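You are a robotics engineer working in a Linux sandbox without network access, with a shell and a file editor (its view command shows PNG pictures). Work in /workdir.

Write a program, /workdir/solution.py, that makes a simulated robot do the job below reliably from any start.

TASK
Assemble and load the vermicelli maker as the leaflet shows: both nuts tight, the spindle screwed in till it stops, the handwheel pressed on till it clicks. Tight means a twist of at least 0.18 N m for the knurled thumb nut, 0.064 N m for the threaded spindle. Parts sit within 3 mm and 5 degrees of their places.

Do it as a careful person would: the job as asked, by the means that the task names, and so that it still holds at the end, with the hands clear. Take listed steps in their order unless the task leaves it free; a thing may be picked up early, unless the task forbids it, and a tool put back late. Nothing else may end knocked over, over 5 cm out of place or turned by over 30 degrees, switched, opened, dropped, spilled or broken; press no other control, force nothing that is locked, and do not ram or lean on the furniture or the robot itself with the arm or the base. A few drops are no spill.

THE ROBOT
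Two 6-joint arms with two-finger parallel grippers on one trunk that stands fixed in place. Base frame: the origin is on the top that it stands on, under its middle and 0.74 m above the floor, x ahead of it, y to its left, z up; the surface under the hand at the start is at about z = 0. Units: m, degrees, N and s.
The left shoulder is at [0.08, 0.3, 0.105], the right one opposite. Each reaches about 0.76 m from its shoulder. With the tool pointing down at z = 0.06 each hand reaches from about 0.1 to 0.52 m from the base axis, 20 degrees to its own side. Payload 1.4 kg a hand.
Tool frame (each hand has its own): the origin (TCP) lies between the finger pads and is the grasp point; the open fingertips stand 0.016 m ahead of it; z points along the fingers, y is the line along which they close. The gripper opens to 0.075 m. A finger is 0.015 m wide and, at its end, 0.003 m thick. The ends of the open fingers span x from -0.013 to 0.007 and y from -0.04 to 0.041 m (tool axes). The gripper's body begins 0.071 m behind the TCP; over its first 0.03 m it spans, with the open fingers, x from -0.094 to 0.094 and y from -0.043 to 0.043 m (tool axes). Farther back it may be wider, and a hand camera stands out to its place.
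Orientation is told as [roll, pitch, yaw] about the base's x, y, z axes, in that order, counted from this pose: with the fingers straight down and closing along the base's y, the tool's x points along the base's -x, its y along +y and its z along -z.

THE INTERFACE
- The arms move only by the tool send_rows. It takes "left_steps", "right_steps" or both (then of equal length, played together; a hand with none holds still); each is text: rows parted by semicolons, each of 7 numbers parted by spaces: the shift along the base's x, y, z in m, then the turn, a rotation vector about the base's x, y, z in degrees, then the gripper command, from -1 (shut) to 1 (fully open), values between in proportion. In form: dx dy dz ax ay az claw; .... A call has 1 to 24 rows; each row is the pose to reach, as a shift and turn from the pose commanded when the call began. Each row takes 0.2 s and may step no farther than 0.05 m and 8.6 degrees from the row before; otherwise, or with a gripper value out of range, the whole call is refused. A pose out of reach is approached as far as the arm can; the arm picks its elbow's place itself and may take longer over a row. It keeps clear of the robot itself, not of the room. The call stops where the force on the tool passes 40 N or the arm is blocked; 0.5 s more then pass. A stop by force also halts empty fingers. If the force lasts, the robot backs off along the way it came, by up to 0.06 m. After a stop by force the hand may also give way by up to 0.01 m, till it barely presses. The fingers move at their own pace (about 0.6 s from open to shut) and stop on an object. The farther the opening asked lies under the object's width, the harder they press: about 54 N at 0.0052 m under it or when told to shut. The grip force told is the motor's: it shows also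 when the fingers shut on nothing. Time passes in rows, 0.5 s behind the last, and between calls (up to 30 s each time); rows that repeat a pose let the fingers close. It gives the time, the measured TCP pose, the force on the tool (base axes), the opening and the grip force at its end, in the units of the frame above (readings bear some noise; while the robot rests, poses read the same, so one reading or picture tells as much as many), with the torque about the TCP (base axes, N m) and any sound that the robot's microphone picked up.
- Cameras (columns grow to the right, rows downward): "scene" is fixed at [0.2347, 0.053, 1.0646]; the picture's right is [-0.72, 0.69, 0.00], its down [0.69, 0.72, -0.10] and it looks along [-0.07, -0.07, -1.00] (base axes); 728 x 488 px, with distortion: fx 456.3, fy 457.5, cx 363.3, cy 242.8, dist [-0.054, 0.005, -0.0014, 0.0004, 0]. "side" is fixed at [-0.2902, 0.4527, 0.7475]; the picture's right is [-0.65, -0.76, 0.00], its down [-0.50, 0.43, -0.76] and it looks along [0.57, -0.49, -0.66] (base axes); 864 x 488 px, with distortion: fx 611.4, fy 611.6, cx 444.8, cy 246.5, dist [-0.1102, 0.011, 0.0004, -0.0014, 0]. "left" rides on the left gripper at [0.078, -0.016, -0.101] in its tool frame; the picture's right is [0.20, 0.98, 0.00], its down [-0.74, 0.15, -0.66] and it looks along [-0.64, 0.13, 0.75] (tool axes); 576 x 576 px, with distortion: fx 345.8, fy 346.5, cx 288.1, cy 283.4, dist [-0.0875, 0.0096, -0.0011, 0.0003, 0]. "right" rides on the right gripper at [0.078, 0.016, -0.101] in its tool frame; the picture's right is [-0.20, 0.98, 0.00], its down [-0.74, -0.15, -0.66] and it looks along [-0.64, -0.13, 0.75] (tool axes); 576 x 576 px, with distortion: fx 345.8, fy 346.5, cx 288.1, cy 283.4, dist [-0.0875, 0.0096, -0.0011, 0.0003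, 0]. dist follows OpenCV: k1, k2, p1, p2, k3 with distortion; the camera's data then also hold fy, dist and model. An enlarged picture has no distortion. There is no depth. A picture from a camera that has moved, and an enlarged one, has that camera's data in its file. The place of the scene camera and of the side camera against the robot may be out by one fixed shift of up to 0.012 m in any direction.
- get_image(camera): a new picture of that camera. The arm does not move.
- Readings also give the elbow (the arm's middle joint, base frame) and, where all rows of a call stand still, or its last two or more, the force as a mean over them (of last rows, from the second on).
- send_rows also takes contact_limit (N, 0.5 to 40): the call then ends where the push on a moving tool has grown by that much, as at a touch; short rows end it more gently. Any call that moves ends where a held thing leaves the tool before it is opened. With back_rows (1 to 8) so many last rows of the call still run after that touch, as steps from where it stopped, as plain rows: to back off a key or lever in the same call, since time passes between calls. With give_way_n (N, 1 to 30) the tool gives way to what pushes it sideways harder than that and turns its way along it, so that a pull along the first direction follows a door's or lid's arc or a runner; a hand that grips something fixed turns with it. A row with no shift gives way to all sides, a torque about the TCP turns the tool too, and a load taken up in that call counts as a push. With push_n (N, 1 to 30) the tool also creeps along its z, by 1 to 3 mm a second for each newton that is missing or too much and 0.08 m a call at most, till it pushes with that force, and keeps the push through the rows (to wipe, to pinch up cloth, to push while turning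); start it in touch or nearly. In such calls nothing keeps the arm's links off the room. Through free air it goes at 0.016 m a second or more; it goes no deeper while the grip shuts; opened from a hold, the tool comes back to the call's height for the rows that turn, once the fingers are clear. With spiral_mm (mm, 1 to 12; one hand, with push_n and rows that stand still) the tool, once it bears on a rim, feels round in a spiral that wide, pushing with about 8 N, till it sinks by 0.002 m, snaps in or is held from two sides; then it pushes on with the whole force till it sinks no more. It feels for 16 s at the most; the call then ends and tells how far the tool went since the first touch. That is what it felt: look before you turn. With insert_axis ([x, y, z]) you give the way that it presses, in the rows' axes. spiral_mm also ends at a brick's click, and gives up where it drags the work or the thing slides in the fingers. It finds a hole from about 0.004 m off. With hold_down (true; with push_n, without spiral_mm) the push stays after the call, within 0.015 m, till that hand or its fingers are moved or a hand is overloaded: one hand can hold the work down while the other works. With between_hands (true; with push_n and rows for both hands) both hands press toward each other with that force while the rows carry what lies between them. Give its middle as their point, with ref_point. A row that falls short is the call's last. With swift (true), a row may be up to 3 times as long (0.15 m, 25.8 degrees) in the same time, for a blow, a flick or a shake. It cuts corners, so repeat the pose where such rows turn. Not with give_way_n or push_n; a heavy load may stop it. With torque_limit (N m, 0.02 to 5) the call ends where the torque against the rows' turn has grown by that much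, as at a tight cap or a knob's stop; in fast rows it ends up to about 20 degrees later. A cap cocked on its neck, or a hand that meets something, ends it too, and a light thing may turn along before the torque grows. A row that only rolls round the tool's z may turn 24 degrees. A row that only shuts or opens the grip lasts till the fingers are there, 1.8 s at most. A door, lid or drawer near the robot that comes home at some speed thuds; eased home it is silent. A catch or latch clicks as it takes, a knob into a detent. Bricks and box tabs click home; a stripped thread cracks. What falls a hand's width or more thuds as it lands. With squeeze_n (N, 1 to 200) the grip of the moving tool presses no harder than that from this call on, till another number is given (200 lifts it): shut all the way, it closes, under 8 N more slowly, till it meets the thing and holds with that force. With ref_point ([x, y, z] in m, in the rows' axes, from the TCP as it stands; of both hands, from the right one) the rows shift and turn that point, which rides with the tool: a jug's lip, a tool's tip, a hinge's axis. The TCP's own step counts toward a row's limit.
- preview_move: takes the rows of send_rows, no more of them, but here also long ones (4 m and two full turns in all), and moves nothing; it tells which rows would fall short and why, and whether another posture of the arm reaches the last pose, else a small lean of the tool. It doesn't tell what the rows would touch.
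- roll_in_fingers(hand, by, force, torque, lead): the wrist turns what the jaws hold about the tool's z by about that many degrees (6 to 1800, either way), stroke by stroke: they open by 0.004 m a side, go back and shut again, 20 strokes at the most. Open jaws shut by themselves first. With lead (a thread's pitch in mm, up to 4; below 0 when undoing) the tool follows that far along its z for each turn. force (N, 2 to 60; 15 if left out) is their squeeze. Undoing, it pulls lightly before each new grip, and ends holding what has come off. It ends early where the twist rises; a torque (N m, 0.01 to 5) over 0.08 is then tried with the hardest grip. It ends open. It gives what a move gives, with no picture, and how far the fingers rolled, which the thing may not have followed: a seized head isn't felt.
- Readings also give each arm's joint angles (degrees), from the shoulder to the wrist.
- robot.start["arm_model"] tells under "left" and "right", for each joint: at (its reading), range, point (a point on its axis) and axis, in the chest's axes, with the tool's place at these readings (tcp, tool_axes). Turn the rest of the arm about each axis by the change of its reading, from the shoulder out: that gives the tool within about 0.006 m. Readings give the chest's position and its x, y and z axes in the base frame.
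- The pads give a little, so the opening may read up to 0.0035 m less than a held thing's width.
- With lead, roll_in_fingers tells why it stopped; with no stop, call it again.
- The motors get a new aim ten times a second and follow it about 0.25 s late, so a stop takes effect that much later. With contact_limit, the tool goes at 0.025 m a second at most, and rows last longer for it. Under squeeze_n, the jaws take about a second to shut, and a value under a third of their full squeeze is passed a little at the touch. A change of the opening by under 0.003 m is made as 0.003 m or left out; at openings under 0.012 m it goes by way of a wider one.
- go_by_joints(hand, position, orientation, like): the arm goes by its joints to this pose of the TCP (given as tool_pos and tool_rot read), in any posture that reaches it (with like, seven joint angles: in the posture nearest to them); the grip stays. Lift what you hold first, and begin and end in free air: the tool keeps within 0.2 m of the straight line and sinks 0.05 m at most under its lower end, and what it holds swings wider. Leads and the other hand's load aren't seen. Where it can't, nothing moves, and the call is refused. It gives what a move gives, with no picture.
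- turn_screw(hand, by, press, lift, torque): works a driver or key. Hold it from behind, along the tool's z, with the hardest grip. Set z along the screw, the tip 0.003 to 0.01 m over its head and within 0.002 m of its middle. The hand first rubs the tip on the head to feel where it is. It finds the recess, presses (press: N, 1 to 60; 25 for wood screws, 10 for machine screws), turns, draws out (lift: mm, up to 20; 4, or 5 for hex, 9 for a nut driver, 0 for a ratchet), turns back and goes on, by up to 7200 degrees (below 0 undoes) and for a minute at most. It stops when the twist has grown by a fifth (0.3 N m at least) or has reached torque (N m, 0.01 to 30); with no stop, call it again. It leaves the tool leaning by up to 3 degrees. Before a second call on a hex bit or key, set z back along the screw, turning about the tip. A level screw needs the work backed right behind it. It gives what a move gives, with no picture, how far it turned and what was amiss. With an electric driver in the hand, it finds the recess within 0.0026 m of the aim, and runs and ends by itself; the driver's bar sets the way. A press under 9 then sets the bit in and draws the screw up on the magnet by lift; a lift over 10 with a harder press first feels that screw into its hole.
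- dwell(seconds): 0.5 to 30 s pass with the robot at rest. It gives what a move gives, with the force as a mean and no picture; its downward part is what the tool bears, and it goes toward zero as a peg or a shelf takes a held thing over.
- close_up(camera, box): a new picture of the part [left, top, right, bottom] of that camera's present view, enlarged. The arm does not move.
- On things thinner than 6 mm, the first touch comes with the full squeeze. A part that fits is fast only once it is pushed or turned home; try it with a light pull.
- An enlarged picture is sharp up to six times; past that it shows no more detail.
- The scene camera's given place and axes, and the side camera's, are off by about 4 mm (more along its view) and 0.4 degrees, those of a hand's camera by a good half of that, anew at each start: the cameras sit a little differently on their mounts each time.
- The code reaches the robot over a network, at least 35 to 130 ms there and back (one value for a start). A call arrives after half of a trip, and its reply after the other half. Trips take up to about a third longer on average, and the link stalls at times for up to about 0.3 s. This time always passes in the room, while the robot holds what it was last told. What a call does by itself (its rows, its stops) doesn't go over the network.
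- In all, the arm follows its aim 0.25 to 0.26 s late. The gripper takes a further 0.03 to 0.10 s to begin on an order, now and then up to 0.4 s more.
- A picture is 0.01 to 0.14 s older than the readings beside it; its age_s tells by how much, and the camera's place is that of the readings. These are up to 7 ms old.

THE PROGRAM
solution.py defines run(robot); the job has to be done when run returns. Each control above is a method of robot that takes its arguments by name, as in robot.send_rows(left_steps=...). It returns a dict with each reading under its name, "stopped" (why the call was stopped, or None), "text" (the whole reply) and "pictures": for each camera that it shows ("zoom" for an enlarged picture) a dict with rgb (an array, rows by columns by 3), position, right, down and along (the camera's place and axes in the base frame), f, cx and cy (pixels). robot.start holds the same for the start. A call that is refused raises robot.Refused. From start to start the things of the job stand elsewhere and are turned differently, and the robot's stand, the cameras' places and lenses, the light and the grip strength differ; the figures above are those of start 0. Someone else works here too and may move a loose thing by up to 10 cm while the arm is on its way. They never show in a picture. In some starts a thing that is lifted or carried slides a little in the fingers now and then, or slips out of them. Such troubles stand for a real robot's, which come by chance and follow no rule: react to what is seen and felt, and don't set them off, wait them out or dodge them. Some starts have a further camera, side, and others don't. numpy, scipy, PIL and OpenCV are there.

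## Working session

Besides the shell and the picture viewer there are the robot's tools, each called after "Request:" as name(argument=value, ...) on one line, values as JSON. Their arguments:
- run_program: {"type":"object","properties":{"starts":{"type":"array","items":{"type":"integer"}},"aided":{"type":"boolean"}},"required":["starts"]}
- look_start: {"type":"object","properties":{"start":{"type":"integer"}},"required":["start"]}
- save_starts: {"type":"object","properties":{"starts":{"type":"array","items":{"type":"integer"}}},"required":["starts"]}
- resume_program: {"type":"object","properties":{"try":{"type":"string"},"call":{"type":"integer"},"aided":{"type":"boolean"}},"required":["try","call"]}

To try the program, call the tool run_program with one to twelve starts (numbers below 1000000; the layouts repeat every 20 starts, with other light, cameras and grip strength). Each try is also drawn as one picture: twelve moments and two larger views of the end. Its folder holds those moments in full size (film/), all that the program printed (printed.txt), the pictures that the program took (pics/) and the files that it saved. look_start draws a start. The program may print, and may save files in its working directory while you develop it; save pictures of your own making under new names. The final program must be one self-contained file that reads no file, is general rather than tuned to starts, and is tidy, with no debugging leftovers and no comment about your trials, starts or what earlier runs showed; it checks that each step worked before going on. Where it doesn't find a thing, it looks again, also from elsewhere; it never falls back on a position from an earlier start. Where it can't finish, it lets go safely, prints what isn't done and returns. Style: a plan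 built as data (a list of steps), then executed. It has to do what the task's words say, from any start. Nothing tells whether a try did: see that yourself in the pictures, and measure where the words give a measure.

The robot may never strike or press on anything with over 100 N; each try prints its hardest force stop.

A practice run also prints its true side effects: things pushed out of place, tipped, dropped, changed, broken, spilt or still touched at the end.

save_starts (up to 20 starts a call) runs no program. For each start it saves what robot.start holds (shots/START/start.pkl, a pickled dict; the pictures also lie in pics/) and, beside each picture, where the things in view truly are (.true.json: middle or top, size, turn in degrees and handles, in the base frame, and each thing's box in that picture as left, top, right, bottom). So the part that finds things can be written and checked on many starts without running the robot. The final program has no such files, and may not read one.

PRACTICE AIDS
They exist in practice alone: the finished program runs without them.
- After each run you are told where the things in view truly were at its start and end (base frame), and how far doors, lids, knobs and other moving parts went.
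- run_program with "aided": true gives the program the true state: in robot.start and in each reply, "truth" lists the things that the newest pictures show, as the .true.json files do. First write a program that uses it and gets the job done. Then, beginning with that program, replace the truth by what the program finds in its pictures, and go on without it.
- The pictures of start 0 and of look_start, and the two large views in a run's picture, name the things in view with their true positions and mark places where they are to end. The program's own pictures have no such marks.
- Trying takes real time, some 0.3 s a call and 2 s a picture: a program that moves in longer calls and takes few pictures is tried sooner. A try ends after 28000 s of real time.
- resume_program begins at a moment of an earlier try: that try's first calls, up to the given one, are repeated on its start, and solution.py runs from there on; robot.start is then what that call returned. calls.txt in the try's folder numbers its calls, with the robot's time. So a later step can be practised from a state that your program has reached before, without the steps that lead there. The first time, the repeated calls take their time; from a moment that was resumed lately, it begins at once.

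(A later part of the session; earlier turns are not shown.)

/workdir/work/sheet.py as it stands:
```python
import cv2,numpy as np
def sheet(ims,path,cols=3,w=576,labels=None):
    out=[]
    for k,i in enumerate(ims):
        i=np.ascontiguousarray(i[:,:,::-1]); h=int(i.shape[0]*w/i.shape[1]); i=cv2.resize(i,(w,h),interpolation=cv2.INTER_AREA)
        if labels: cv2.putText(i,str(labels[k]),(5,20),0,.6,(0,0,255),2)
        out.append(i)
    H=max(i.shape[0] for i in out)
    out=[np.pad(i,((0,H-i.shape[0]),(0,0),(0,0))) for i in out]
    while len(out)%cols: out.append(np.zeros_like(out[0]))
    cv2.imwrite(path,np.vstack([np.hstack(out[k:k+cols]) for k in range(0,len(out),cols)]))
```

```bash
cd /workdir/runs; awk '/STEP lay crossbar/,0' 025_start64/log.txt | grep -v "review\|stroke " | cut -c1-150 | head -130
```

```text
[259 442s] STEP lay crossbar
[260 442s]   hold right 0.011 15 12.8 17.2
[260 442s]   hold right 0.011 20 12.3 17.7
[260 442s]   hold right 0.011 25 11.9 17.6
[260 442s]   hold right 0.011 30 11.6 17.6
[260 442s]   hold right 0.011 35 11.3 17.6
[264 454s]   see crossbar 0.94 240 [-0.3 -2.  -1.9  0.8 -1.5  0.1] z 9.1 tilt 6.0
[264 454s]   worth 12.8 10.5
[266 456s]   see crossbar 0.89 256 [-0.4  1.8  0.1  0.2  0.1  0.2] z 9.2 tilt 5.8
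[270 469s]   gap 27.8 52.3 [ 0.3  0.6  0.1  0.2 -0.3 -0.1]
[272 471s]   load crossbar 0.85 181 [ 2.2  0.1 -0.5 -0.8  0.3  0.3] gap 27.8
[276 482s]   load crossbar 0.85 179 [-0.1  0.1  0.1 -0.8 -0.2  0.1] gap 27.8
[277 482s]   wide left 0.68 257 [-2.1  4.   1.3 -0.2  0.1  0.8]
[278 482s]   near left 0.66 285 [-0.1  0.1  0.1 -0.  -0.   0. ]
[279 482s]   wide right 0.68 200 [ 0.3  2.1 -2.3  0.1 -0.  -0.1]
[280 482s]   near right 0.72 127 [ 0.3 -0.  -0.1 -0.  -0.  -0.1]
[280 482s]   part 0.63 419 [ 0.2  1.  -1.6  0.7  0.4 -0.1] at [-0.2 -1.7 10.9] tilt 2.7
[280 482s]   part 0.63 419 [ 0.2  1.  -1.6  0.7  0.4 -0.1] at [-0.3 -1.7 10.9] tilt 2.7
[284 497s]   near left 0.67 257 [ 0.   0.2  0.1 -0.   0.   0.1]
[285 497s]   near right 0.71 130 [ 1.1 -0.2 -0.5  0.   0.  -0.1]
[285 497s]   part 0.63 408 [ 0.2  0.3 -0.3  1.6 -1.6  0.2] at [-1.2  0.9  4.9] tilt 2.1
[287 502s]   near left 0.66 257 [-0.2  0.3 -0.  -0.   0.   0. ]
[288 502s]   near right 0.73 128 [-0.4 -0.2 -0.1 -0.  -0.  -0. ]
[288 502s]   part 0.63 404 [ 0.3  0.1  0.6  0.3 -2.6  0.3] at [1.4 1.1 5.7] tilt 2.9
[290 510s]   lowered [ 0.2  1.  -2.3  0.1  0.3  0.1] [0.6, 1.2, -1.3]
[291 510s]   near left 0.62 266 [ 0.   0.4  0.3 -0.   0.   0. ]
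[292 510s]   near right 0.73 109 [-0.1 -0.1  0.1 -0.  -0.  -0. ]
[292 510s]   part 0.61 387 [-0.5 -0.  -0.8 -0.2  4.2 -0.4] at [-0.2  1.1 -7.2] tilt 4.5
[293 515s]   lowered [-1.1  0.9 -0.7  0.3  0.6  0.1] [1.0, 2.3, -0.3]
[294 515s]   near left 0.64 189 [-0.4  0.1  0.1 -0.  -0.  -0. ]
[295 515s]   near right 0.67 145 [-0.3 -0.1  0.3 -0.  -0.1  0.1]
[295 515s]   part 0.66 344 [ 0.1 -0.2  1.5  0.6 -4.1  0.3] at [ -0.8   0.8 -21.6] tilt 3.6
[299 521s]   near left 0.63 388 [-0.   0.1  0.1 -0.   0.1 -0. ]
[300 521s]   near right 0.73 303 [ 0.9 -0.5  0.4 -0.   0.1 -0.1]
[300 521s]   part 0.71 444 [ 0.  -0.  -0.  -0.1  0.3 -0.1] at [ -0.8   0.8 -22. ] tilt 3.3
[300 521s] STEP lay right nut
[301 521s]   hold right 0.0125 10 12.4 17.7
[301 521s]   hold right 0.0125 15 12.0 18.4
[301 521s]   hold right 0.0125 20 11.5 18.3
[301 521s]   hold right 0.0125 25 11.2 18.3
[301 521s]   hold right 0.0125 30 11.0 18.3
[305 534s]   see nut 0.79 178 [-3.8 -3.3  2.4  0.8  0.8 -0. ] z 10.6 tilt 0.3
[305 534s]   worth 12.4 15.2
[307 536s]   see nut 0.79 205 [-0.2  0.2 -1.2 -0.1 -0.1  0. ] z 9.3 tilt 0.4
[312 552s]   gap 25.1 52.0 [ 1.5 -0.3  2.1 -0.3 -0.4 -0.1]
[314 554s]   load nut 0.84 144 [ 2.2  0.2  2.4  0.1  0.4 -0. ] gap 25.1
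[318 568s]   load nut 0.81 144 [-0.   0.1  0.  -0.2 -0.   0. ] gap 25.1
[319 568s]   wide left 0.73 220 [-1.7 -0.3  2.  -0.8  0.4  0.6]
[320 568s]   near left 0.57 214 [-0.2 -0.1  0.2 -0.   0.1 -0.2]
[321 568s]   wide right 0.66 626 [-2.   0.2 -1.3 -0.3  0.5  0.6]
[322 568s]   near right 0.51 431 [-0.  -0.5  0.5 -0.1 -0.1  0. ]
[322 568s]   part 0.54 218 [ 0.8  0.4 -0.7 -0.  -0.6 -0. ] at [ 1.4 -1.5 19. ] tilt 2.1
[322 568s]   part 0.51 230 [-1.2 -1.   1.2 -0.9  0.4 -0. ] at [-0.6 -2.9 21. ] tilt 0.9
[325 579s]   near left 0.6 203 [-0.2 -0.2  0.1 -0.   0.  -0. ]
[326 579s]   near right 0.56 417 [ 1.1 -1.   0.8  0.  -0.1 -0.2]
[326 579s]   part 0.54 210 [-0.   0.2 -0.1  0.4  0.1 -0. ] at [0.1 1.3 4.1] tilt 0.4
[326 579s]   part 0.58 211 [-0.7 -0.3  0.6 -0.   0.6 -0. ] at [-0.6  0.8  4.8] tilt 0.6
[327 583s]   lowered [-0.1  0.8  5.6  1.1 -0.8  0. ] [0.0, -0.1, 3.2]
[329 594s]   felt [ 0.4  0.1  2.7  0.4 -0.3  0. ] [-0.3, 0.7, 5.7]
[330 594s]   near left 0.59 196 [-0.   0.2 -0.  -0.   0.  -0.1]
[331 594s]   near right 0.58 394 [-0.3 -0.5 -0.2 -0.   0.1 -0.1]
[331 594s]   part 0.57 209 [-0.2 -0.1  0.2 -0.1  0.1  0. ] at [0.5 0.6 2.1] tilt 0.4
[331 594s]   part 0.48 201 [ 2.5  0.5 -2.4 -2.1 -2.4 -0. ] at [ 3.2  1.2 -0.5] tilt 3.2
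[333 598s]   near left 0.58 206 [-0.  -0.1  0.  -0.   0.   0. ]
[334 598s]   near right 0.56 400 [ 0.2  0.5  0.6 -0.  -0.1  0. ]
[334 598s]   part 0.57 205 [ 0.7  0.5 -0.7  0.4 -0.4 -0. ] at [ 0.8 -0.1  4.4] tilt 0.7
[334 598s]   part 0.52 208 [ 1.7  1.2 -2.8 -0.5  1.   0. ] at [1.9 0.6 2.2] tilt 1.1
[335 603s]   lowered [ 1.2  0.1  4.5  0.5 -0.8 -0.2] [-0.4, 0.3, 2.0]
[337 613s]   felt [ 0.6  0.2  1.6  0.3 -0.5  0.1] [0.2, -1.7, 1.4]
[338 613s]   near left 0.59 194 [-0.2 -0.3 -0.  -0.   0.  -0. ]
[339 613s]   near right 0.57 380 [-1.1  0.7 -0.5 -0.   0.   0.1]
[339 613s]   part 0.53 207 [ 0.9  0.6 -1.9 -0.9  1.6 -0. ] at [ 2.6  0.2 -0.8] tilt 1.2
[339 613s]   part 0.53 207 [ 0.9  0.6 -1.9 -0.9  1.6 -0. ] at [ 2.6  0.2 -0.8] tilt 1.2
[341 618s]   near left 0.59 198 [ 0.2 -0.  -0.1 -0.   0.1  0.1]
[342 618s]   near right 0.56 417 [ 1.  -0.9  0.1  0.  -0.  -0.1]
[342 618s]   part 0.52 214 [-0.   0.1 -0.2 -0.   0.4 -0. ] at [0.8 0.6 3.8] tilt 1.9
[342 618s]   part 0.56 208 [-1.  -0.7  2.1  0.7 -1.3  0. ] at [-0.3 -0.2  6.1] tilt 0.1
[343 623s]   lowered [-0.1  1.4  5.2  0.5 -0.4  0.2] [1.9, 0.3, 5.3]
[345 634s]   felt [ 0.1  0.3  2.2  0.4 -0.4 -0.2] [0.5, 1.2, 3.7]
[346 634s]   near left 0.6 193 [-0.1 -0.1 -0.2  0.   0.  -0. ]
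[347 634s]   near right 0.56 392 [-0.  -0.2 -0.2 -0.   0.  -0.1]
[347 634s]   part 0.56 202 [ 0.   0.1 -0.   0.1  0.   0. ] at [0.4 0.7 1.3] tilt 0.6
[347 634s]   part 0.57 208 [-0.6 -0.4  0.7 -0.4  0.3 -0. ] at [-0.3  0.2  2. ] tilt 0.1
[349 638s]   near left 0.59 203 [-0.1 -0.1 -0.1 -0.   0.  -0. ]
[350 638s]   near right 0.56 393 [ 0.3  0.4  0.4  0.  -0.   0. ]
[350 638s]   part 0.56 207 [ 0.6  0.5 -0.6  0.4 -0.3 -0. ] at [-0.6  0.2  3.9] tilt 0.4
[350 638s]   part 0.52 213 [ 1.7  1.2 -2.8 -0.3  1.1  0. ] at [0.5 1.  1.8] tilt 1.2
[351 643s]   lowered [-0.3  0.5  4.9  0.5 -0.4 -0.2] [0.1, 0.2, 4.1]
[353 653s]   felt [ 0.8 -0.8  2.1 -0.1 -0.6 -0.2] [0.7, 0.1, 1.2]
[354 653s]   near left 0.63 196 [-0.1 -0.1  0.  -0.   0.   0. ]
[355 653s]   near right 0.55 377 [-0.8  0.5 -0.2  0.  -0.1  0.1]
[355 653s]   part 0.51 206 [ 1.   0.6 -2.  -0.8  1.3 -0. ] at [ 2.8 -0.6 -0.7] tilt 1.1
[355 653s]   part 0.51 206 [ 1.   0.6 -2.  -0.8  1.2 -0. ] at [ 2.8 -0.6 -0.7] tilt 1.1
[357 658s]   near left 0.61 202 [-0.1 -0.1  0.1 -0.   0.   0. ]
[358 658s]   near right 0.55 409 [ 0.6 -0.2  0.2 -0.   0.  -0.1]
[358 658s]   part 0.52 210 [-0.   0.  -0.2 -0.1  0.6 -0. ] at [ 1.1 -0.6  4.2] tilt 1.7
[358 658s]   part 0.55 210 [-0.9 -0.7  2.   0.6 -1.3  0. ] at [ 0.2 -1.3  6.4] tilt 0.7
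[360 663s]   near left 0.62 203 [-0.  -0.1 -0.1 -0.   0.  -0. ]
[361 663s]   near right 0.56 396 [ 0.4 -0.4  0.2  0.  -0.  -0.1]
[361 663s]   part 0.57 211 [ 0.   0.1 -0.   0.1  0.   0. ] at [-0.6  1.2  5.1] tilt 0.1
[361 663s]   part 0.53 220 [-1.6 -1.   1.6 -0.6  1.   0. ] at [-2.2  0.1  6.7] tilt 1.1
[363 669s]   near left 0.62 203 [-0.  -0.1 -0.  -0.   0.  -0. ]
[364 669s]   near right 0.57 389 [-0.3  0.3 -0.1 -0.   0.   0. ]
[364 669s]   part 0.58 209 [-0.   0.  -0.   0.1  0.1 -0. ] at [ 0.2 -0.2  4.7] tilt 0.1
[364 669s]   part 0.59 213 [-0.8 -0.5  0.8 -0.3  0.4 -0. ] at [-0.5 -0.8  5.5] tilt 0.6
lay the right nut: it does not go in
[364 669s] TROUBLE it does not go in
[365 669s]   load nut 0.83 144 [-0.2 -0.   0.2 -0.  -0.1  0. ] gap 25.1
[379 683s]   stand 0.76 [ 0.3  0.3  0.   0.  -0.  -0.1]
[384 700s]   load nut 0.82 143 [-0.   0.   0.  -0.1 -0.1  0. ] gap 25.1
[385 700s]   wide left 0.69 271 [-2.3  3.2  2.1 -0.2  0.1  0.5]
[386 700s]   near left 0.59 211 [-0.1  0.4  0.2  0.   0.  -0. ]
[387 700s]   wide right 0.66 632 [-0.4  2.  -0.7  0.3  0.   0.4]
[388 700s]   near right 0.53 444 [ 0.1 -0.3  0.4 -0.  -0.1  0.1]
[388 700s]   part 0.55 206 [ 1.3  0.9 -1.3  0.5 -0.8  0. ] at [ 3.8  1.5 20.9] tilt 1.9
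[388 700s]   part 0.54 220 [-0.8 -0.7  0.8 -0.7  0.2 -0. ] at [ 1.6 -0.1 23. ] tilt 0.5
[390 707s]   near left 0.59 205 [-0.1  0.3  0.   0.   0.  -0. ]
[391 707s]   near right 0.54 413 [ 0.1 -1.7  0.3 -0.1  0.1 -0.2]
[391 707s]   part 0.6 199 [-0.9 -0.7  0.9 -0.5  0.5  0. ] at [-1.3  0.3  6. ] tilt 0.8
[391 707s]   part 0.58 203 [-1.4 -1.   1.4 -0.7  0.9 -0. ] at [-1.7  0.1  6.5] tilt 1.2
[393 712s]   near left 0.58 207 [-0.2  0.   0.3  0.  -0.  -0. ]
[394 712s]   near right 0.56 397 [-0.2 -0.6  0.1 -0.2  0.  -0. ]
[394 712s]   part 0.6 199 [-0.1 -0.   0.1 -0.   0.1  0. ] at [-0.6 -0.3  4.6] tilt 0.1
[394 712s]   part 0.52 210 [-1.4 -0.9  1.4 -0.6  0.9 -0. ] at [-1.9 -1.3  5.9] tilt 1.0
[395 717s]   lowered [ 0.2 -0.   4.6  0.7 -0.5  0.1] [1.0, 0.4, 4.8]
[397 727s]   felt [ 0.5 -0.6  2.   0.2 -0.6 -0.1] [1.2, 0.6, 4.3]
[398 727s]   near left 0.61 198 [-0.1  0.2  0.1 -0.   0.  -0. ]
[399 727s]   near right 0.55 393 [-0.1 -0.  -0.5 -0.  -0.1  0.1]
[399 727s]   part 0.58 193 [-0.1 -0.1  0.1 -0.1 -0.  -0. ] at [ 0.9 -0.7  1.6] tilt 0.5
[399 727s]   part 0.51 210 [-1.9 -1.3  1.8 -0.9  1.1 -0. ] at [-0.9 -1.9  3.3] tilt 0.9
```

```bash
cd /workdir/runs; awk '/STEP lay dough/,0' 025_start61/log.txt | grep -v "review\|stroke " | cut -c1-150 | head -60; for s in 62 63 64 65 67 69 70 76; do echo "== $s"; grep -B1 "STEP" 025_start$s/log.txt | grep " part " | cut -c1-130; done; ls 025_start61/fits | grep -i dough | head -40
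```

```text
[154 247s] STEP lay dough
[161 247s]   hold left 0.046 60 18.4 6.0
[161 247s]   hold left 0.046 50 18.4 7.8
[161 247s]   hold left 0.033 60 18.4 6.4
[161 247s]   hold left 0.033 50 18.4 7.9
[166 265s]   see dough 0.61 255 [-1.4  2.7 -3.8  0.1  1.   0.3] z 17.7 tilt 89.5
[166 265s]   worth 18.4 16.7
[168 268s]   see dough 0.63 310 [ 0.1  0.7  0.3 -0.  -0.2  0.1] z 18.0 tilt 89.7
[174 289s]   gap 36.5 4.8 [-0.  -1.2  0.9  0.  -0.1 -0.1]
[176 291s]   load dough 0.6 257 [ 1.6  0.2 -0.9 -0.   0.1  0.1] gap 36.5
[181 310s]   load dough 0.68 266 [ 3.   4.3  5.1 -0.8  5.5 -5.2] gap 36.5
[182 310s]   wide right 0.8 273 [-1.1  0.3 -1.1 -0.2 -0.2 -0.1]
[183 310s]   near right 0.88 221 [ 0.1  0.2 -0.1 -0.   0.   0. ]
[184 310s]   wide left 0.78 251 [-1.7 -3.4  1.6 -0.1 -0.  -0.5]
[185 310s]   near left 0.74 321 [ 0.1 -0.2  0.8 -0.1 -0.1 -0. ]
[185 310s]   part 0.38 289 [-0.  -0.1  0.8 -0.9  0.   1.6] at [ 8.3  1.4 14.5] tilt 6.9
[185 310s]   part 0.41 292 [ 0.1 -0.5 -0.1 -1.5  0.1  4.7] at [ 8.5  1.1 13.6] tilt 7.2
[189 324s]   near right 0.87 185 [0.1 0.1 0.3 0.  0.  0.1]
[190 324s]   near left 0.69 266 [ 1.2  1.7  0.8 -0.   0.1  0.1]
[190 324s]   part 0.39 348 [-0.1 -0.4  0.  -0.6  0.   5.3] at [-1.9 -2.9  2.3] tilt 0.4
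[190 324s]   part 0.35 333 [-0.5 -2.2  4.3 -2.   0.4  0.3] at [-2.3 -4.7  6.6] tilt 1.8
[194 338s]   near right 0.88 192 [ 0.  -0.4 -0.2 -0.  -0.  -0. ]
[195 338s]   near left 0.66 270 [-0.3 -0.2  0.4  0.   0.   0. ]
[195 338s]   part 0.38 332 [ 0.   0.4 -0.   0.4 -0.1  5.7] at [ 0.5 -0.6  6.1] tilt 0.2
[195 338s]   part 0.38 332 [ 0.   0.4 -0.   0.4 -0.1  5.7] at [ 0.5 -0.6  6.1] tilt 0.2
[196 343s]   lowered [-1.  -1.  -2.  -0.   0.6  0.1] [0.2, 1.1, -2.0]
[197 343s]   near right 0.86 149 [-0.1  0.3 -0.1 -0.  -0.   0.1]
[198 343s]   near left 0.71 245 [-0.2 -0.3 -0.1  0.  -0.  -0. ]
[198 343s]   part 0.43 307 [ 0.4 -2.  -0.3 -2.1 -0.1  6.3] at [-0.8 -2.6 -6.4] tilt 2.2
[198 343s]   part 0.45 456 [-4.  -0.5  5.  -0.1  4.  -2.4] at [-5.2 -1.1 -1. ] tilt 4.7
[200 347s]   near right 0.9 189 [ 0. -0. -0.  0.  0. -0.]
[201 347s]   near left 0.72 181 [-0.4  0.2  0.1 -0.   0.  -0. ]
[201 347s]   part 0.43 438 [-0.4 -1.   0.2 -0.9  0.3 -0.5] at [-5.8 -0.5  4.4] tilt 5.0
[201 347s]   part 0.43 438 [-0.4 -1.   0.2 -0.9  0.3 -0.5] at [-5.8 -0.5  4.4] tilt 5.0
[205 361s]   near right 0.86 177 [ 0.2 -0.3 -0.1 -0.  -0.  -0. ]
[206 361s]   near left 0.67 356 [ 0.5  0.2 -0.6  0.2 -0.1  0.1]
[206 361s]   part 0.35 440 [-0.5 -1.3 -0.  -1.6  0.8  0.1] at [-0.7  0.8  4.5] tilt 1.5
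[206 361s]   part 0.51 431 [ 4.9  1.6 -5.   0.7 -4.4  4.2] at [ 4.8  3.8 -0.4] tilt 4.4
[209 370s]   near right 0.88 191 [-0.2 -0.1  0.  -0.   0.   0.1]
[210 370s]   near left 0.67 262 [ 0.2  0.6 -0.3 -0.   0.  -0.3]
[210 370s]   part 0.4 333 [-0.1 -0.1  0.  -0.   0.1  5. ] at [-0.2 -1.7  5.6] tilt 0.4
[210 370s]   part 0.35 323 [-0.  -0.8  3.3 -0.5  0.2 -4. ] at [-0.1 -2.4  8.9] tilt 0.8
[212 379s]   lowered [-0.7 -0.3 -2.2 -0.2  0.4  0. ] [0.2, 1.8, -1.5]
[213 379s]   near right 0.87 144 [ 0.   0.1  0.1  0.  -0.   0.1]
[214 379s]   near left 0.66 268 [-0.8 -0.6  0.6  0.  -0.1  0.2]
[214 379s]   part 0.43 317 [ 0.3 -1.  -0.1 -1.1 -0.2  5.7] at [ 0.2 -0.8 -7. ] tilt 1.4
[214 379s]   part 0.43 317 [ 0.3 -1.  -0.1 -1.  -0.2  5.7] at [ 0.2 -0.8 -6.9] tilt 1.3
[215 384s]   lowered [ 0.1 -0.9  2.8 -1.  -0.2  0. ] [-0.2, 1.3, -1.2]
[216 384s]   near right 0.84 127 [ 0.1  0.1  0.1  0.1 -0.  -0.1]
[217 384s]   near left 0.71 294 [-0.2 -0.3 -0.1  0.   0.  -0. ]
[217 384s]   part 0.48 303 [-0.4  1.   0.2  0.9  0.4  5.2] at [ -0.   -0.2 -17.2] tilt 0.2
[217 384s]   part 0.57 378 [-0.1  0.8  0.1  0.7  0.2  5.2] at [  0.3  -0.3 -17.3] tilt 0.3
[219 395s]   felt [ -2.3  -1.  -12.3  -0.    2.2   0.3] [-0.3, -3.4, -0.6]
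[220 399s]   lowered [-0.6 -0.3 -1.  -0.2  0.5  0. ] [-1.3, -0.7, -0.7]
[221 399s]   near right 0.74 147 [ 0.9 -0.1  0.2 -0.  -0.1 -0.5]
[222 399s]   near left 0.7 280 [ 1.   0.2 -0.3 -0.1  0.1  0.1]
[222 399s]   part 0.56 280 [ 0.9  3.4  1.4  4.  -2.9  0.7] at [ -1.2   2.6 -19.8] tilt 4.6
[222 399s]   part 0.55 274 [ 0.8  3.1  1.3  3.7 -2.7  1.2] at [ -1.3   2.3 -19.8] tilt 4.3
[226 405s]   near right 0.73 245 [ 0.4 -0.1 -0.1 -0.   0.  -0.5]
[227 405s]   near left 0.55 655 [-1.3 -0.3 -0.9  0.2  0.2 -0.1]
== 62
[141 214s]   part 0.86 501 [-0.1  0.   0.   0.1  0.  -0. ] at [ 0.4 -0.1 -6. ] tilt 0.1
[191 309s]   part 0.9 467 [-0.2  0.1 -0.   0.1  0.1 -0. ] at [ -0.6   1.6 -14. ] tilt 0.2
[305 524s]   part 0.79 154 [ 1.6  0.5 -0.2  0.7  0.2 -0. ] at [  1.6   0.5 -68.2] tilt 0.7
[353 635s]   part 0.63 201 [ 0.1  0.1 -0.1 -0.6  0.1  0. ] at [  0.5   0.6 -10.1] tilt 0.7
[399 725s]   part 0.86 417 [ 0.1 -0.  -0.  -0.  -0.2 -0.1] at [ -0.9  -0.9 -22. ] tilt 0.4
[439 805s]   part 0.64 309 [-0.1  0.  -0.  -0.1 -0.1 -0. ] at [ 0.1  0.1 -4.3] tilt 0.8
[531 1053s]   part 0.64 315 [-0.   0.2  0.1  0.5  0.1  0. ] at [ 0.1  0.2 -4.2] tilt 0.9
[627 1301s]   part 0.62 311 [-0.   0.1  0.3  0.2 -0.1 -0. ] at [  0.2   0.1 -10.7] tilt 0.1
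== 63
[112 184s]   part 0.72 470 [-0.1  0.1  0.1  0.   0.   0. ] at [-0.1  0.1 -5.9] tilt 0.2
[209 339s]   part 0.87 457 [ 0.3 -0.3 -0.1 -0.2 -0.1 -0. ] at [ -0.7   1.2 -14.1] tilt 0.1
[262 441s]   part 0.77 71 [-1.2 -1.3 -0.4 -1.4 -0.6 -0. ] at [  1.4   0.4 -68.4] tilt 1.9
[309 529s]   part 0.56 211 [ 0.2 -0.2 -0.2  0.3 -0.3  0. ] at [  0.7   0.2 -10.2] tilt 0.4
[358 629s]   part 0.83 427 [-0.1 -0.2 -0.  -0.1  0.3 -0. ] at [ -0.2  -0.3 -22. ] tilt 0.5
[398 715s]   part 0.63 291 [-0.  -0.  -0.   0.2  0.1  0. ] at [-0.4  0.5 -4.3] tilt 1.6
[486 953s]   part 0.73 296 [-0.   0.  -0.  -0.  -0.1  0. ] at [-0.6 -0.1 -4.3] tilt 0.6
[585 1215s]   part 0.61 310 [ 0.  -0.1  0.2  0.1 -0.1  0. ] at [  0.   -0.4 -10.8] tilt 1.1
== 64
[105 161s]   part 0.86 461 [ 0.  -0.1 -0.  -0.1  0.   0. ] at [-0.2  0.7 -6. ] tilt 0.1
[153 249s]   part 0.91 460 [ 0.1 -0.1  0.  -0.1 -0.1  0. ] at [ -0.9   0.4 -14. ] tilt 0.2
[206 359s]   part 0.83 90 [ 2.5 -3.7 -0.3  0.3 -0.   0. ] at [  2.2  -3.  -68.3] tilt 0.2
[259 442s]   part 0.64 239 [-0.4 -0.  -0.2 -0.9  0.1 -0. ] at [ -0.6  -0.6 -10.2] tilt 0.3
[300 521s]   part 0.71 444 [ 0.  -0.  -0.  -0.1  0.3 -0.1] at [ -0.8   0.8 -22. ] tilt 3.3
[425 771s]   part 0.53 296 [ 1.9  0.6  0.1 -0.3 -2.2  0. ] at [-0.4  1.  -4.2] tilt 2.9
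== 65
[113 191s]   part 0.83 475 [ 0.3  0.3 -0.1  0.1  0.1 -0. ] at [-0.5  0.6 -6.1] tilt 0.2
[189 356s]   part 0.9 420 [ 0.1 -0.  -0.1  0.1 -0.   0. ] at [  0.1  -0.3 -14.1] tilt 0.2
[239 456s]   part 0.66 56 [ 0.1  0.2  0.1 -0.5 -0.2 -0. ] at [  2.    0.7 -67.9] tilt 1.0
[283 541s]   part 0.63 206 [-0.5  0.4 -0.  -0.4 -0.1 -0. ] at [ -0.3   1.1 -10. ] tilt 0.3
[329 636s]   part 0.8 436 [ 0.4 -0.1 -0.1 -0.2 -0.3 -0.3] at [ -0.5  -0.5 -22.1] tilt 0.2
[368 726s]   part 0.63 312 [-0.3 -0.5  0.2 -1.5  0.1 -0. ] at [-1.  -2.2 -4.1] tilt 0.9
[460 974s]   part 0.63 311 [ 0.1 -0.2 -0.1 -0.6 -0.8 -0. ] at [-1.1 -1.1 -4.4] tilt 1.4
[547 1204s]   part 0.62 310 [ 0.1  0.   0.2  0.1 -0.1 -0. ] at [  0.1  -0.  -10.8] tilt 0.5
== 67
[113 183s]   part 0.82 470 [-0.   0.1  0.  -0.1 -0.  -0. ] at [-0.3 -0.6 -6. ] tilt 0.0
[382 654s]   part 0.89 453 [ 0.3 -0.   0.  -0.1 -0.3 -0. ] at [ -0.6   1.3 -14. ] tilt 0.1
[426 737s]   part 0.8 94 [-0.9 -0.   0.  -0.4 -0.  -0. ] at [ -1.2   0.9 -68. ] tilt 0.6
[470 823s]   part 0.59 246 [ 0.5 -0.9 -0.1 -0.9 -2.3 -0. ] at [  0.8  -0.3 -10.1] tilt 0.2
[539 973s]   part 0.84 409 [ 0.7 -0.1 -0.1 -0.2 -0.2 -0.2] at [ -0.4   0.3 -22.1] tilt 0.3
[578 1048s]   part 0.72 298 [ 0.1 -0.2 -0.1 -0.5 -0.2 -0. ] at [-0.9 -0.8 -4.4] tilt 1.0
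[668 1295s]   part 0.7 350 [-0.2 -0.1 -0.  -0.1  0.3 -0. ] at [-1.5 -0.6 -4.3] tilt 1.1
[768 1560s]   part 0.66 325 [ 0.2  0.   0.1  0.2 -0.4  0. ] at [  0.4  -0.1 -10.9] tilt 0.9
== 69
[108 178s]   part 0.83 468 [ 0.   0.   0.  -0.1 -0.1  0. ] at [-0.7  0.3 -6. ] tilt 0.1
[156 275s]   part 0.78 464 [-0.1 -0.3 -0.  -0.   0.   0. ] at [ -0.5  -0.1 -14. ] tilt 0.1
[205 379s]   part 0.66 112 [-0.6 -0.5 -0.1  0.7  0.2 -0. ] at [ -1.7   0.2 -68.1] tilt 0.5
[284 504s]   part 0.63 229 [ 0.3 -0.3 -0.1 -0.2 -0.3 -0. ] at [  0.7   0.2 -10.1] tilt 0.1
[324 577s]   part 0.84 417 [ 0.  -0.1  0.   0.   0.1 -0. ] at [ -0.9   0.4 -22. ] tilt 0.1
[401 695s]   part 0.69 301 [-0.  -0.5  0.1 -1.1 -0.1 -0. ] at [-0.4 -0.8 -4.2] tilt 0.8
[513 1007s]   part 0.67 353 [-0.   0.1 -0.   0.2 -0.2  0. ] at [-0.5 -0.1 -4.3] tilt 0.5
[607 1262s]   part 0.58 295 [ 0.4  0.   0.3  0.1 -0.5 -0. ] at [  0.4  -0.  -10.7] tilt 0.7
== 70
[124 191s]   part 0.82 498 [-0.   0.1  0.  -0.  -0.   0. ] at [-0.  -0.1 -6. ] tilt 0.1
[173 296s]   part 0.83 466 [ 0.3 -0.1 -0.  -0.  -0.1 -0. ] at [ -0.2   1.4 -14. ] tilt 0.0
[216 385s]   part 0.85 78 [ 1.5 -0.4 -0.1 -0.7 -0.3 -0. ] at [  0.9   0.1 -68.1] tilt 0.4
[262 484s]   part 0.58 216 [ 0.5  0.1 -0.1 -0.8 -0.6  0. ] at [  0.3   0.6 -10.1] tilt 0.4
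[485 925s]   part 0.82 443 [ 0.3 -0.   0.  -0.1 -0.3 -0.3] at [  0.4  -0.4 -22. ] tilt 0.0
[526 1015s]   part 0.71 327 [ 0.1 -0.1 -0.  -0.4 -0.2 -0. ] at [-0.2 -0.5 -4.3] tilt 0.9
[647 1313s]   part 0.64 352 [ 0.  -0.   0.  -0.4 -0.1  0. ] at [-0.2 -0.  -4.3] tilt 0.4
[743 1574s]   part 0.6 310 [-0.1 -0.2  0.3 -0.1  0.1 -0. ] at [ -0.1  -0.4 -10.7] tilt 0.3
== 76
[113 197s]   part 0.82 464 [ 0.1 -0.1 -0.1 -0.   0.   0. ] at [ 0.4 -0.3 -6.1] tilt 0.1
[161 295s]   part 0.87 461 [-0.2 -0.1 -0.  -0.1  0.2  0. ] at [ -0.5   0.4 -14. ] tilt 0.1
[212 401s]   part 0.76 96 [ 0.7 -0.1  0.1 -1.3  0.1  0. ] at [ -0.1   0.6 -67.9] tilt 1.1
[260 501s]   part 0.52 206 [ 0.2 -1.   0.1 -2.1 -0.4  0. ] at [-1.1  0.4 -9.9] tilt 0.8
[324 638s]   part 0.84 421 [ 0.1  0.2 -0.  -0.1  0.4 -0.3] at [ -0.2   0.3 -22. ] tilt 0.6
[376 728s]   part 0.72 295 [ 0.  -0.1 -0.1 -0.5 -0.1 -0. ] at [ 0.  -0.5 -4.4] tilt 0.1
[493 1053s]   part 0.59 308 [ 0.2 -0.4  0.1 -0.6 -0.4 -0. ] at [ 1.3  0.7 -4.2] tilt 0.3
[586 1314s]   part 0.62 322 [ 0.1 -0.2  0.2 -0.3 -0.1 -0. ] at [  0.1  -0.2 -10.8] tilt 0.7
0016_004_iddough.pkl
0016_004_iddough_0.jpg
0017_005_iddough.pkl
0017_005_iddough_0.jpg
0018_006_iddough.pkl
0018_006_iddough_0.jpg
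0032_020_iddough.pkl
0032_020_iddough_0.jpg
0166_068_seedough.pkl
0166_068_seedough_0.jpg
0168_069_seedough.pkl
0168_069_seedough_0.jpg
0176_070_loaddough.pkl
0176_070_loaddough_0.jpg
0181_071_loaddough.pkl
0181_071_loaddough_0.jpg
0185_076_partdough.pkl
0185_076_partdough_0.jpg
0185_076_partdough_1.jpg
0185_077_partdough.pkl
0185_077_partdough_0.jpg
0185_077_partdough_1.jpg
0190_080_partdough.pkl
0190_080_partdough_0.jpg
0190_080_partdough_1.jpg
0190_081_partdough.pkl
0190_081_partdough_0.jpg
0190_081_partdough_1.jpg
0195_084_partdough.pkl
0195_084_partdough_0.jpg
0195_084_partdough_1.jpg
0195_085_partdough.pkl
0195_085_partdough_0.jpg
0195_085_partdough_1.jpg
0198_088_partdough.pkl
0198_088_partdough_0.jpg
0198_088_partdough_1.jpg
0198_089_partdough.pkl
0198_089_partdough_0.jpg
0198_089_partdough_1.jpg
```

```bash
cd /workdir/work; ls ../runs/025_start61/fits | grep -i dough | grep jpg | sed -n 20,60p | tr '\n' ' '; python3 - <<'E'
from dev import *
fs=['0168_069_seedough_0','0176_070_loaddough_0','0181_071_loaddough_0','0195_084_partdough_0','0195_084_partdough_1']
fs=[f'/workdir/runs/025_start61/fits/{f}.jpg' for f in fs]+sorted(glob.glob('/workdir/runs/025_start61/fits/022[6-9]*partdough*.jpg'))[:4]
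sheet([cv2.imread(f)[:,:,::-1] for f in fs],'/workdir/work/a.png',3,500,[f.split('/')[-1][:-4] for f in fs])
E
```

```text
0195_085_partdough_1.jpg 0198_088_partdough_0.jpg 0198_088_partdough_1.jpg 0198_089_partdough_0.jpg 0198_089_partdough_1.jpg 0201_092_partdough_0.jpg 0201_092_partdough_1.jpg 0201_093_partdough_0.jpg 0201_093_partdough_1.jpg 0206_096_partdough_0.jpg 0206_096_partdough_1.jpg 0206_097_partdough_0.jpg 0206_097_partdough_1.jpg 0210_100_partdough_0.jpg 0210_100_partdough_1.jpg 0210_101_partdough_0.jpg 0210_101_partdough_1.jpg 0214_104_partdough_0.jpg 0214_104_partdough_1.jpg 0214_105_partdough_0.jpg 0214_105_partdough_1.jpg 0217_108_partdough_0.jpg 0217_108_partdough_1.jpg 0217_109_partdough_0.jpg 0217_109_partdough_1.jpg 0222_112_partdough_0.jpg 0222_112_partdough_1.jpg 0222_113_partdough_0.jpg 0222_113_partdough_1.jpg 0227_116_partdough_0.jpg 0227_116_partdough_1.jpg 0256_117_iddough_0.jpg 0257_118_iddough_0.jpg 0258_119_iddough_0.jpg 0261_120_seedough_0.jpg 0289_121_iddough_0.jpg 0290_122_iddough_0.jpg 0291_123_iddough_0.jpg 0294_124_seedough_0.jpg 0322_125_iddough_0.jpg 0323_126_iddough_0.jpg 
```

View /workdir/work/a.png

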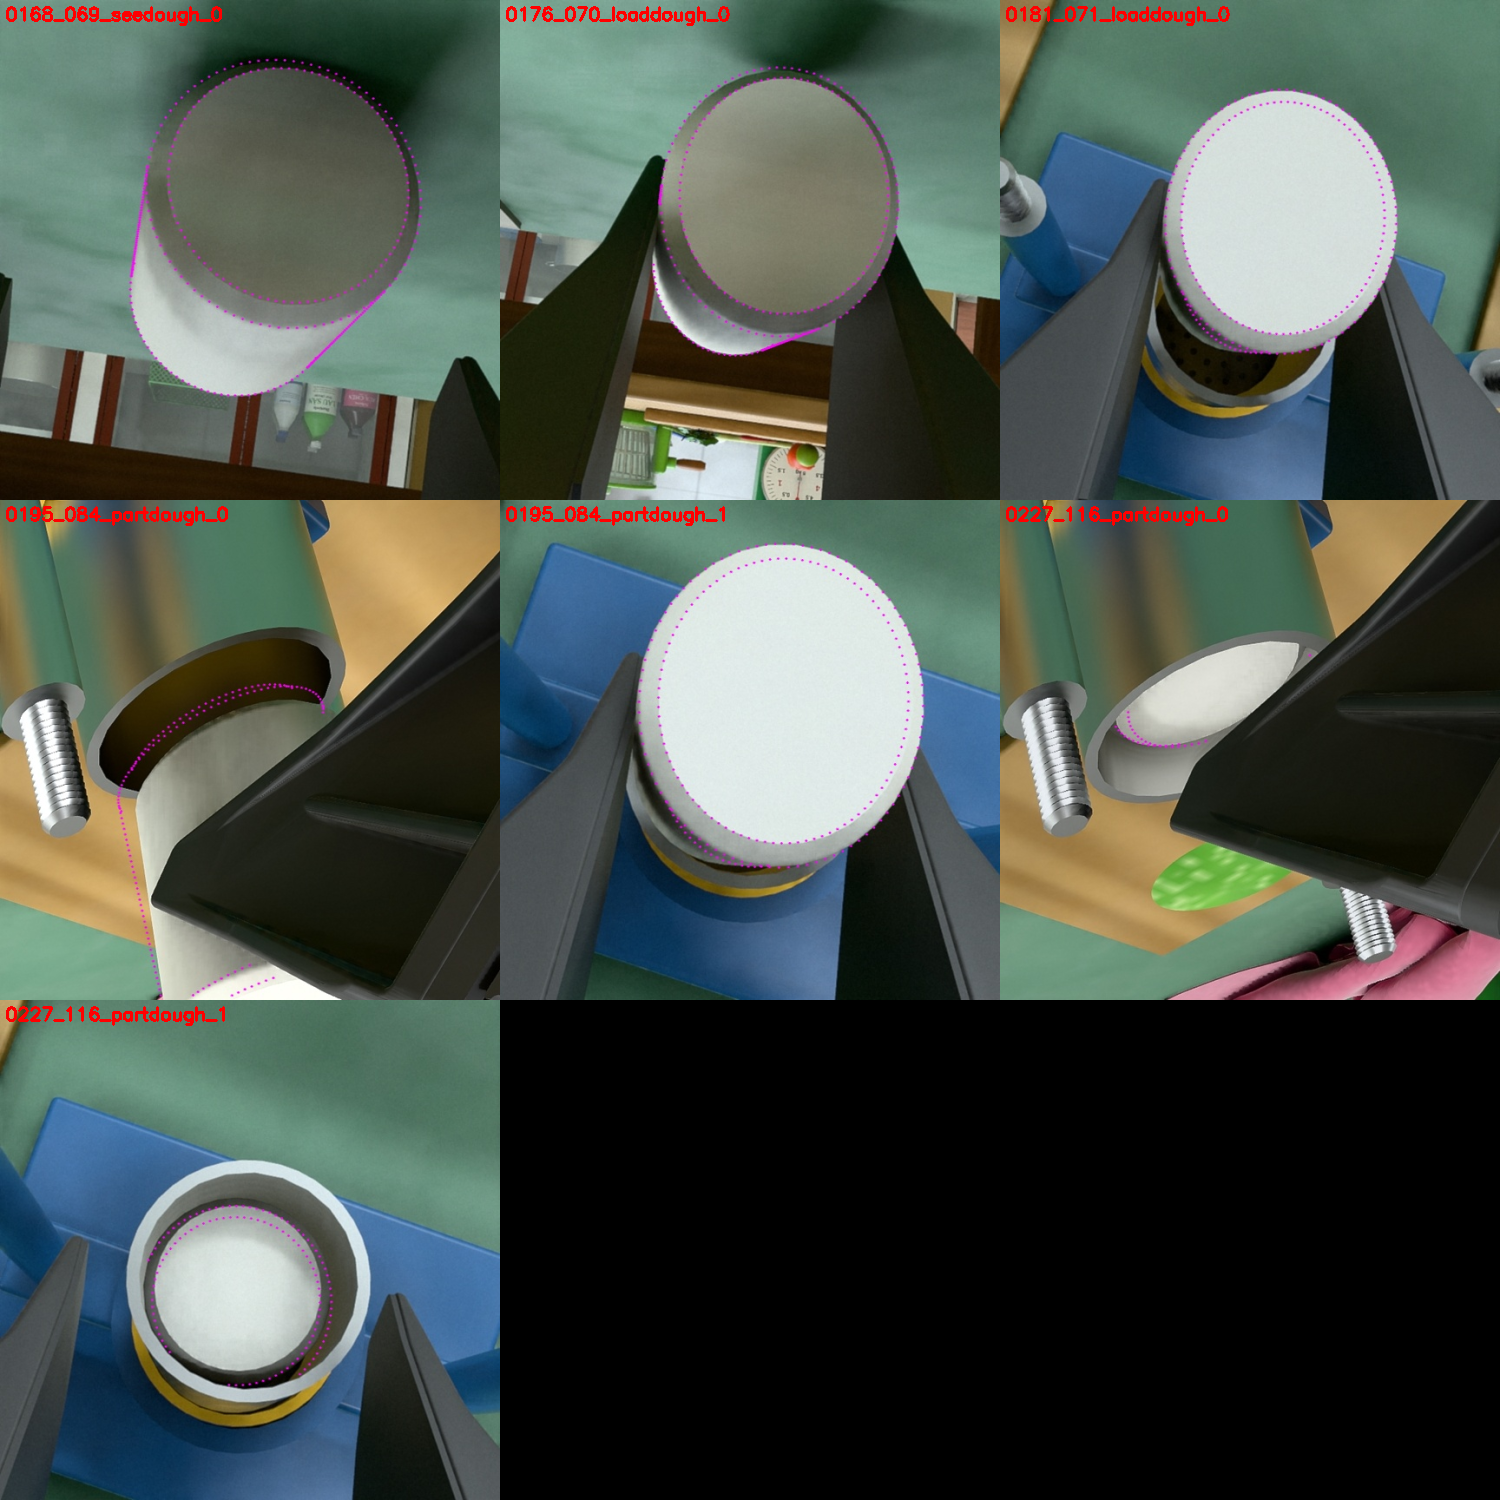

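```bash
cd /workdir/runs; awk '/STEP screw right nut/,0' 025_start64/log.txt | grep -v "review\| near \|option" | cut -c1-140 | head -70; grep -n "TROUBLE\|STEP" 025_start64/log.txt | tail -22
```

```text
[425 771s] STEP screw right nut
[425 771s]   strokes right 98 -32 20
[430 784s]   wide left 0.66 281 [-0.2 -1.3 -0.7 -0.3 -0.2 -0.4]
[432 784s]   wide right 0.64 674 [ 0.4  0.8 -0.3 -0.1 -0.2  0.7]
[433 784s]   part 0.51 311 [-0.2 -0.  -0.2 -0.4  0.7 -0. ] at [-0.5  1.  -0. ] tilt 2.4
[433 784s]   part 0.57 313 [-3.3 -0.6  2.2  0.6  1.9  0. ] at [-3.7  0.4  2.4] tilt 1.0
[435 795s]     stroke 160.6 25.8 [0.14, -0.01, 0.09]
[436 800s]     stroke 160.2 25.8 [0.11, -0.01, 0.1]
[437 806s]     stroke 159.7 25.8 [0.04, 0.04, 0.07]
[438 812s]     stroke 159.3 25.8 [0.1, -0.01, 0.09]
[439 817s]     stroke 158.8 25.8 [0.04, -0.01, 0.09]
[440 823s]     stroke 158.4 25.8 [0.12, -0.09, 0.08]
[441 828s]     stroke 157.9 25.8 [0.08, 0.03, 0.09]
[442 834s]     stroke 157.5 25.8 [0.04, 0.1, 0.08]
[443 840s]     stroke 157.0 25.8 [-0.03, 0.07, 0.07]
[447 844s]   wide left 0.64 260 [-1.1 -1.1  0.7 -0.2  0.1 -1.2]
[449 844s]   wide right 0.64 668 [-0.5  0.7  0.9  0.4  0.   0.1]
[450 844s]   part 0.52 277 [ 0.2  0.1 -0.2 -0.5 -0.5 -0. ] at [-3.5  0.5 -1.9] tilt 1.5
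[450 844s]   part 0.6 256 [-2.  -0.7  1.3 -0.4  0.6 -0. ] at [-5.7 -0.3 -0.4] tilt 0.5
[451 850s]     stroke 157.8 25.8 [-0.05, 0.1, 0.09]
[452 856s]     stroke 157.4 25.8 [0.05, -0.01, 0.06]
[453 861s]     stroke 156.9 25.8 [0.08, 0.01, 0.05]
[454 867s]     stroke 156.5 25.8 [0.07, -0.02, 0.06]
[455 872s]     stroke 156.0 25.8 [0.06, 0.09, 0.08]
[456 878s]     stroke 155.6 25.8 [0.03, 0.17, 0.09]
[457 884s]     stroke 155.1 25.8 [0.06, -0.01, 0.11]
[458 890s]     stroke 154.7 27.5 [0.09, -0.03, 0.11]
[459 896s]     stroke 154.2 27.4 [-0.03, 0.04, 0.18]
[463 900s]   part 0.6 262 [ 1.7  0.6 -1.1  0.3 -0.3  0. ] at [-4.   0.3 -5.5] tilt 0.7
[464 906s]   robot: stopped in row 15 (right hand): the held thing left the tool; the commanded pose is now the measured one
screw the right nut: the right arm was stopped: stopped in row 15 (right hand): the held thing left the tool; the commanded pose is now the 
[464 906s] TROUBLE the right arm was stopped: stopped in row 15 (right hand): the held thing left the tool; the commanded pose is now the me
[479 918s]   stand 0.72 [-0.7  0.4 -0.   0.  -0.  -0.5]
[479 918s]   strokes right 98 -32 20
[484 937s]   wide left 0.65 282 [-1.8 -1.3 -0.3 -0.3  0.  -1.1]
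[486 937s]   wide right 0.65 643 [-0.9  0.7  0.3  0.1  0.1  0.7]
[487 937s]   part 0.54 309 [ 0.1 -0.1 -0.  -0.2  0.3 -0. ] at [-3.9  0.2 -5.6] tilt 0.5
[487 937s]   part 0.57 285 [ 3.6  0.8 -2.7 -1.1 -1.2 -0. ] at [-0.4  1.  -8.3] tilt 2.3
[489 948s]   robot: stopped in row 14 (right hand): the held thing left the tool; the commanded pose is now the measured one
screw the right nut: the right arm was stopped: stopped in row 14 (right hand): the held thing left the tool; the commanded pose is now the 
[489 948s] TROUBLE the right arm was stopped: stopped in row 14 (right hand): the held thing left the tool; the commanded pose is now the me
[504 959s]   stand 0.76 [ 2.  -0.7  0.6 -0.2 -0.7 -0.7]
[504 959s]   strokes right 98 -32 20
[509 978s]   wide left 0.72 273 [-2.8 -0.9 -1.6  0.   0.7 -0.8]
[511 978s]   wide right 0.64 648 [-1.4  0.5 -1.1  0.3  0.7  0.7]
[512 978s]   part 0.59 289 [0.  0.2 0.1 0.7 0.2 0. ] at [-0.4  1.2 -8.2] tilt 1.8
[512 978s]   part 0.54 308 [-3.2 -0.8  2.5  1.   1.4  0. ] at [-3.6  0.2 -5.8] tilt 0.6
[514 988s]   robot: stopped in row 13 (right hand): the held thing left the tool; the commanded pose is now the measured one
screw the right nut: the right arm was stopped: stopped in row 13 (right hand): the held thing left the tool; the commanded pose is now the 
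[514 988s] TROUBLE the right arm was stopped: stopped in row 13 (right hand): the held thing left the tool; the commanded pose is now the me
[529 1001s]   stand 0.76 [ 0.3  0.2  0.1  0.  -0.  -0.4]
[529 1001s]   strokes right 98 -32 20
[534 1019s]   wide left 0.73 287 [-2.1 -0.7 -0.5 -0.1  0.1 -0.8]
[536 1019s]   wide right 0.63 657 [-0.6  1.  -0.6  0.2  0.2  0.7]
[537 1019s]   part 0.59 291 [ 0.1 -0.1 -0.   0.4  0.8  0. ] at [-0.3  1.2 -8.2] tilt 0.9
[537 1019s]   part 0.58 310 [-3.2 -0.9  2.5  0.2  1.  -0. ] at [-3.6  0.3 -5.7] tilt 0.8
[539 1030s]     stroke 150.5 16.6 [0.09, 0.05, 0.06]
[540 1036s]     stroke 150.5 27.4 [0.13, -0.01, 0.14]
[541 1042s]     stroke 150.5 27.4 [0.11, -0.05, 0.13]
[545 1046s]   part 0.58 231 [ 0.3  0.1 -0.1 -0.4 -1.1 -0. ] at [ 0.   1.3 -8.3] tilt 2.1
[545 1046s]   part 0.64 237 [-3.7 -0.9  2.4  0.   0.4 -0. ] at [-4.   0.3 -5.9] tilt 0.5
[546 1052s]     stroke 152.4 24.7 [0.03, 0.04, 0.02]
[547 1058s]     stroke 151.9 27.2 [0.16, -0.04, 0.16]
[548 1064s]     stroke 151.5 27.2 [0.15, -0.07, 0.14]
[549 1070s]   robot: stopped in row 19 (right hand): the held thing left the tool; the commanded pose is now the measured one
screw the right nut: the right arm was stopped: stopped in row 19 (right hand): the held thing left the tool; the commanded pose is now the 
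[549 1070s] TROUBLE the right arm was stopped: stopped in row 19 (right hand): the held thing left the tool; the commanded pose is now the m
[564 1082s]   stand 0.72 [ 0.6  0.9  0.4 -0.2 -0.6 -0.6]
[564 1082s]   strokes right 98 -32 20
[569 1101s]   wide left 0.64 296 [-2.9 -3.1 -2.  -0.6  0.5 -0.4]
20:[59 86s] STEP lay die
57:[105 161s] STEP lay barrel
97:[153 249s] STEP lay dough
141:[206 359s] STEP lay piston
193:[259 442s] STEP lay crossbar
229:[300 521s] STEP lay right nut
301:[364 669s] TROUBLE it does not go in
353:[425 771s] STEP screw right nut
391:[464 906s] TROUBLE the right arm was stopped: stopped in row 15 (right hand): the held thing left the tool; the commanded pose is now the measured one
402:[489 948s] TROUBLE the right arm was stopped: stopped in row 14 (right hand): the held thing left the tool; the commanded pose is now the measured one
413:[514 988s] TROUBLE the right arm was stopped: stopped in row 13 (right hand): the held thing left the tool; the commanded pose is now the measured one
434:[549 1070s] TROUBLE the right arm was stopped: stopped in row 19 (right hand): the held thing left the tool; the commanded pose is now the measured one
445:[574 1111s] TROUBLE the right arm was stopped: stopped in row 13 (right hand): the held thing left the tool; the commanded pose is now the measured one
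463:[618 1199s] STEP lay left nut
541:[698 1389s] TROUBLE it does not go in
600:[770 1543s] TROUBLE it does not go in
676:[864 1748s] TROUBLE it does not go in
748:[957 1956s] TROUBLE it does not go in
827:[1045 2144s] TROUBLE it does not go in
888:[1130 2326s] TROUBLE it does not go in
967:[1222 2531s] TROUBLE it does not go in
1030:[1291 2673s] TROUBLE it does not go in
```

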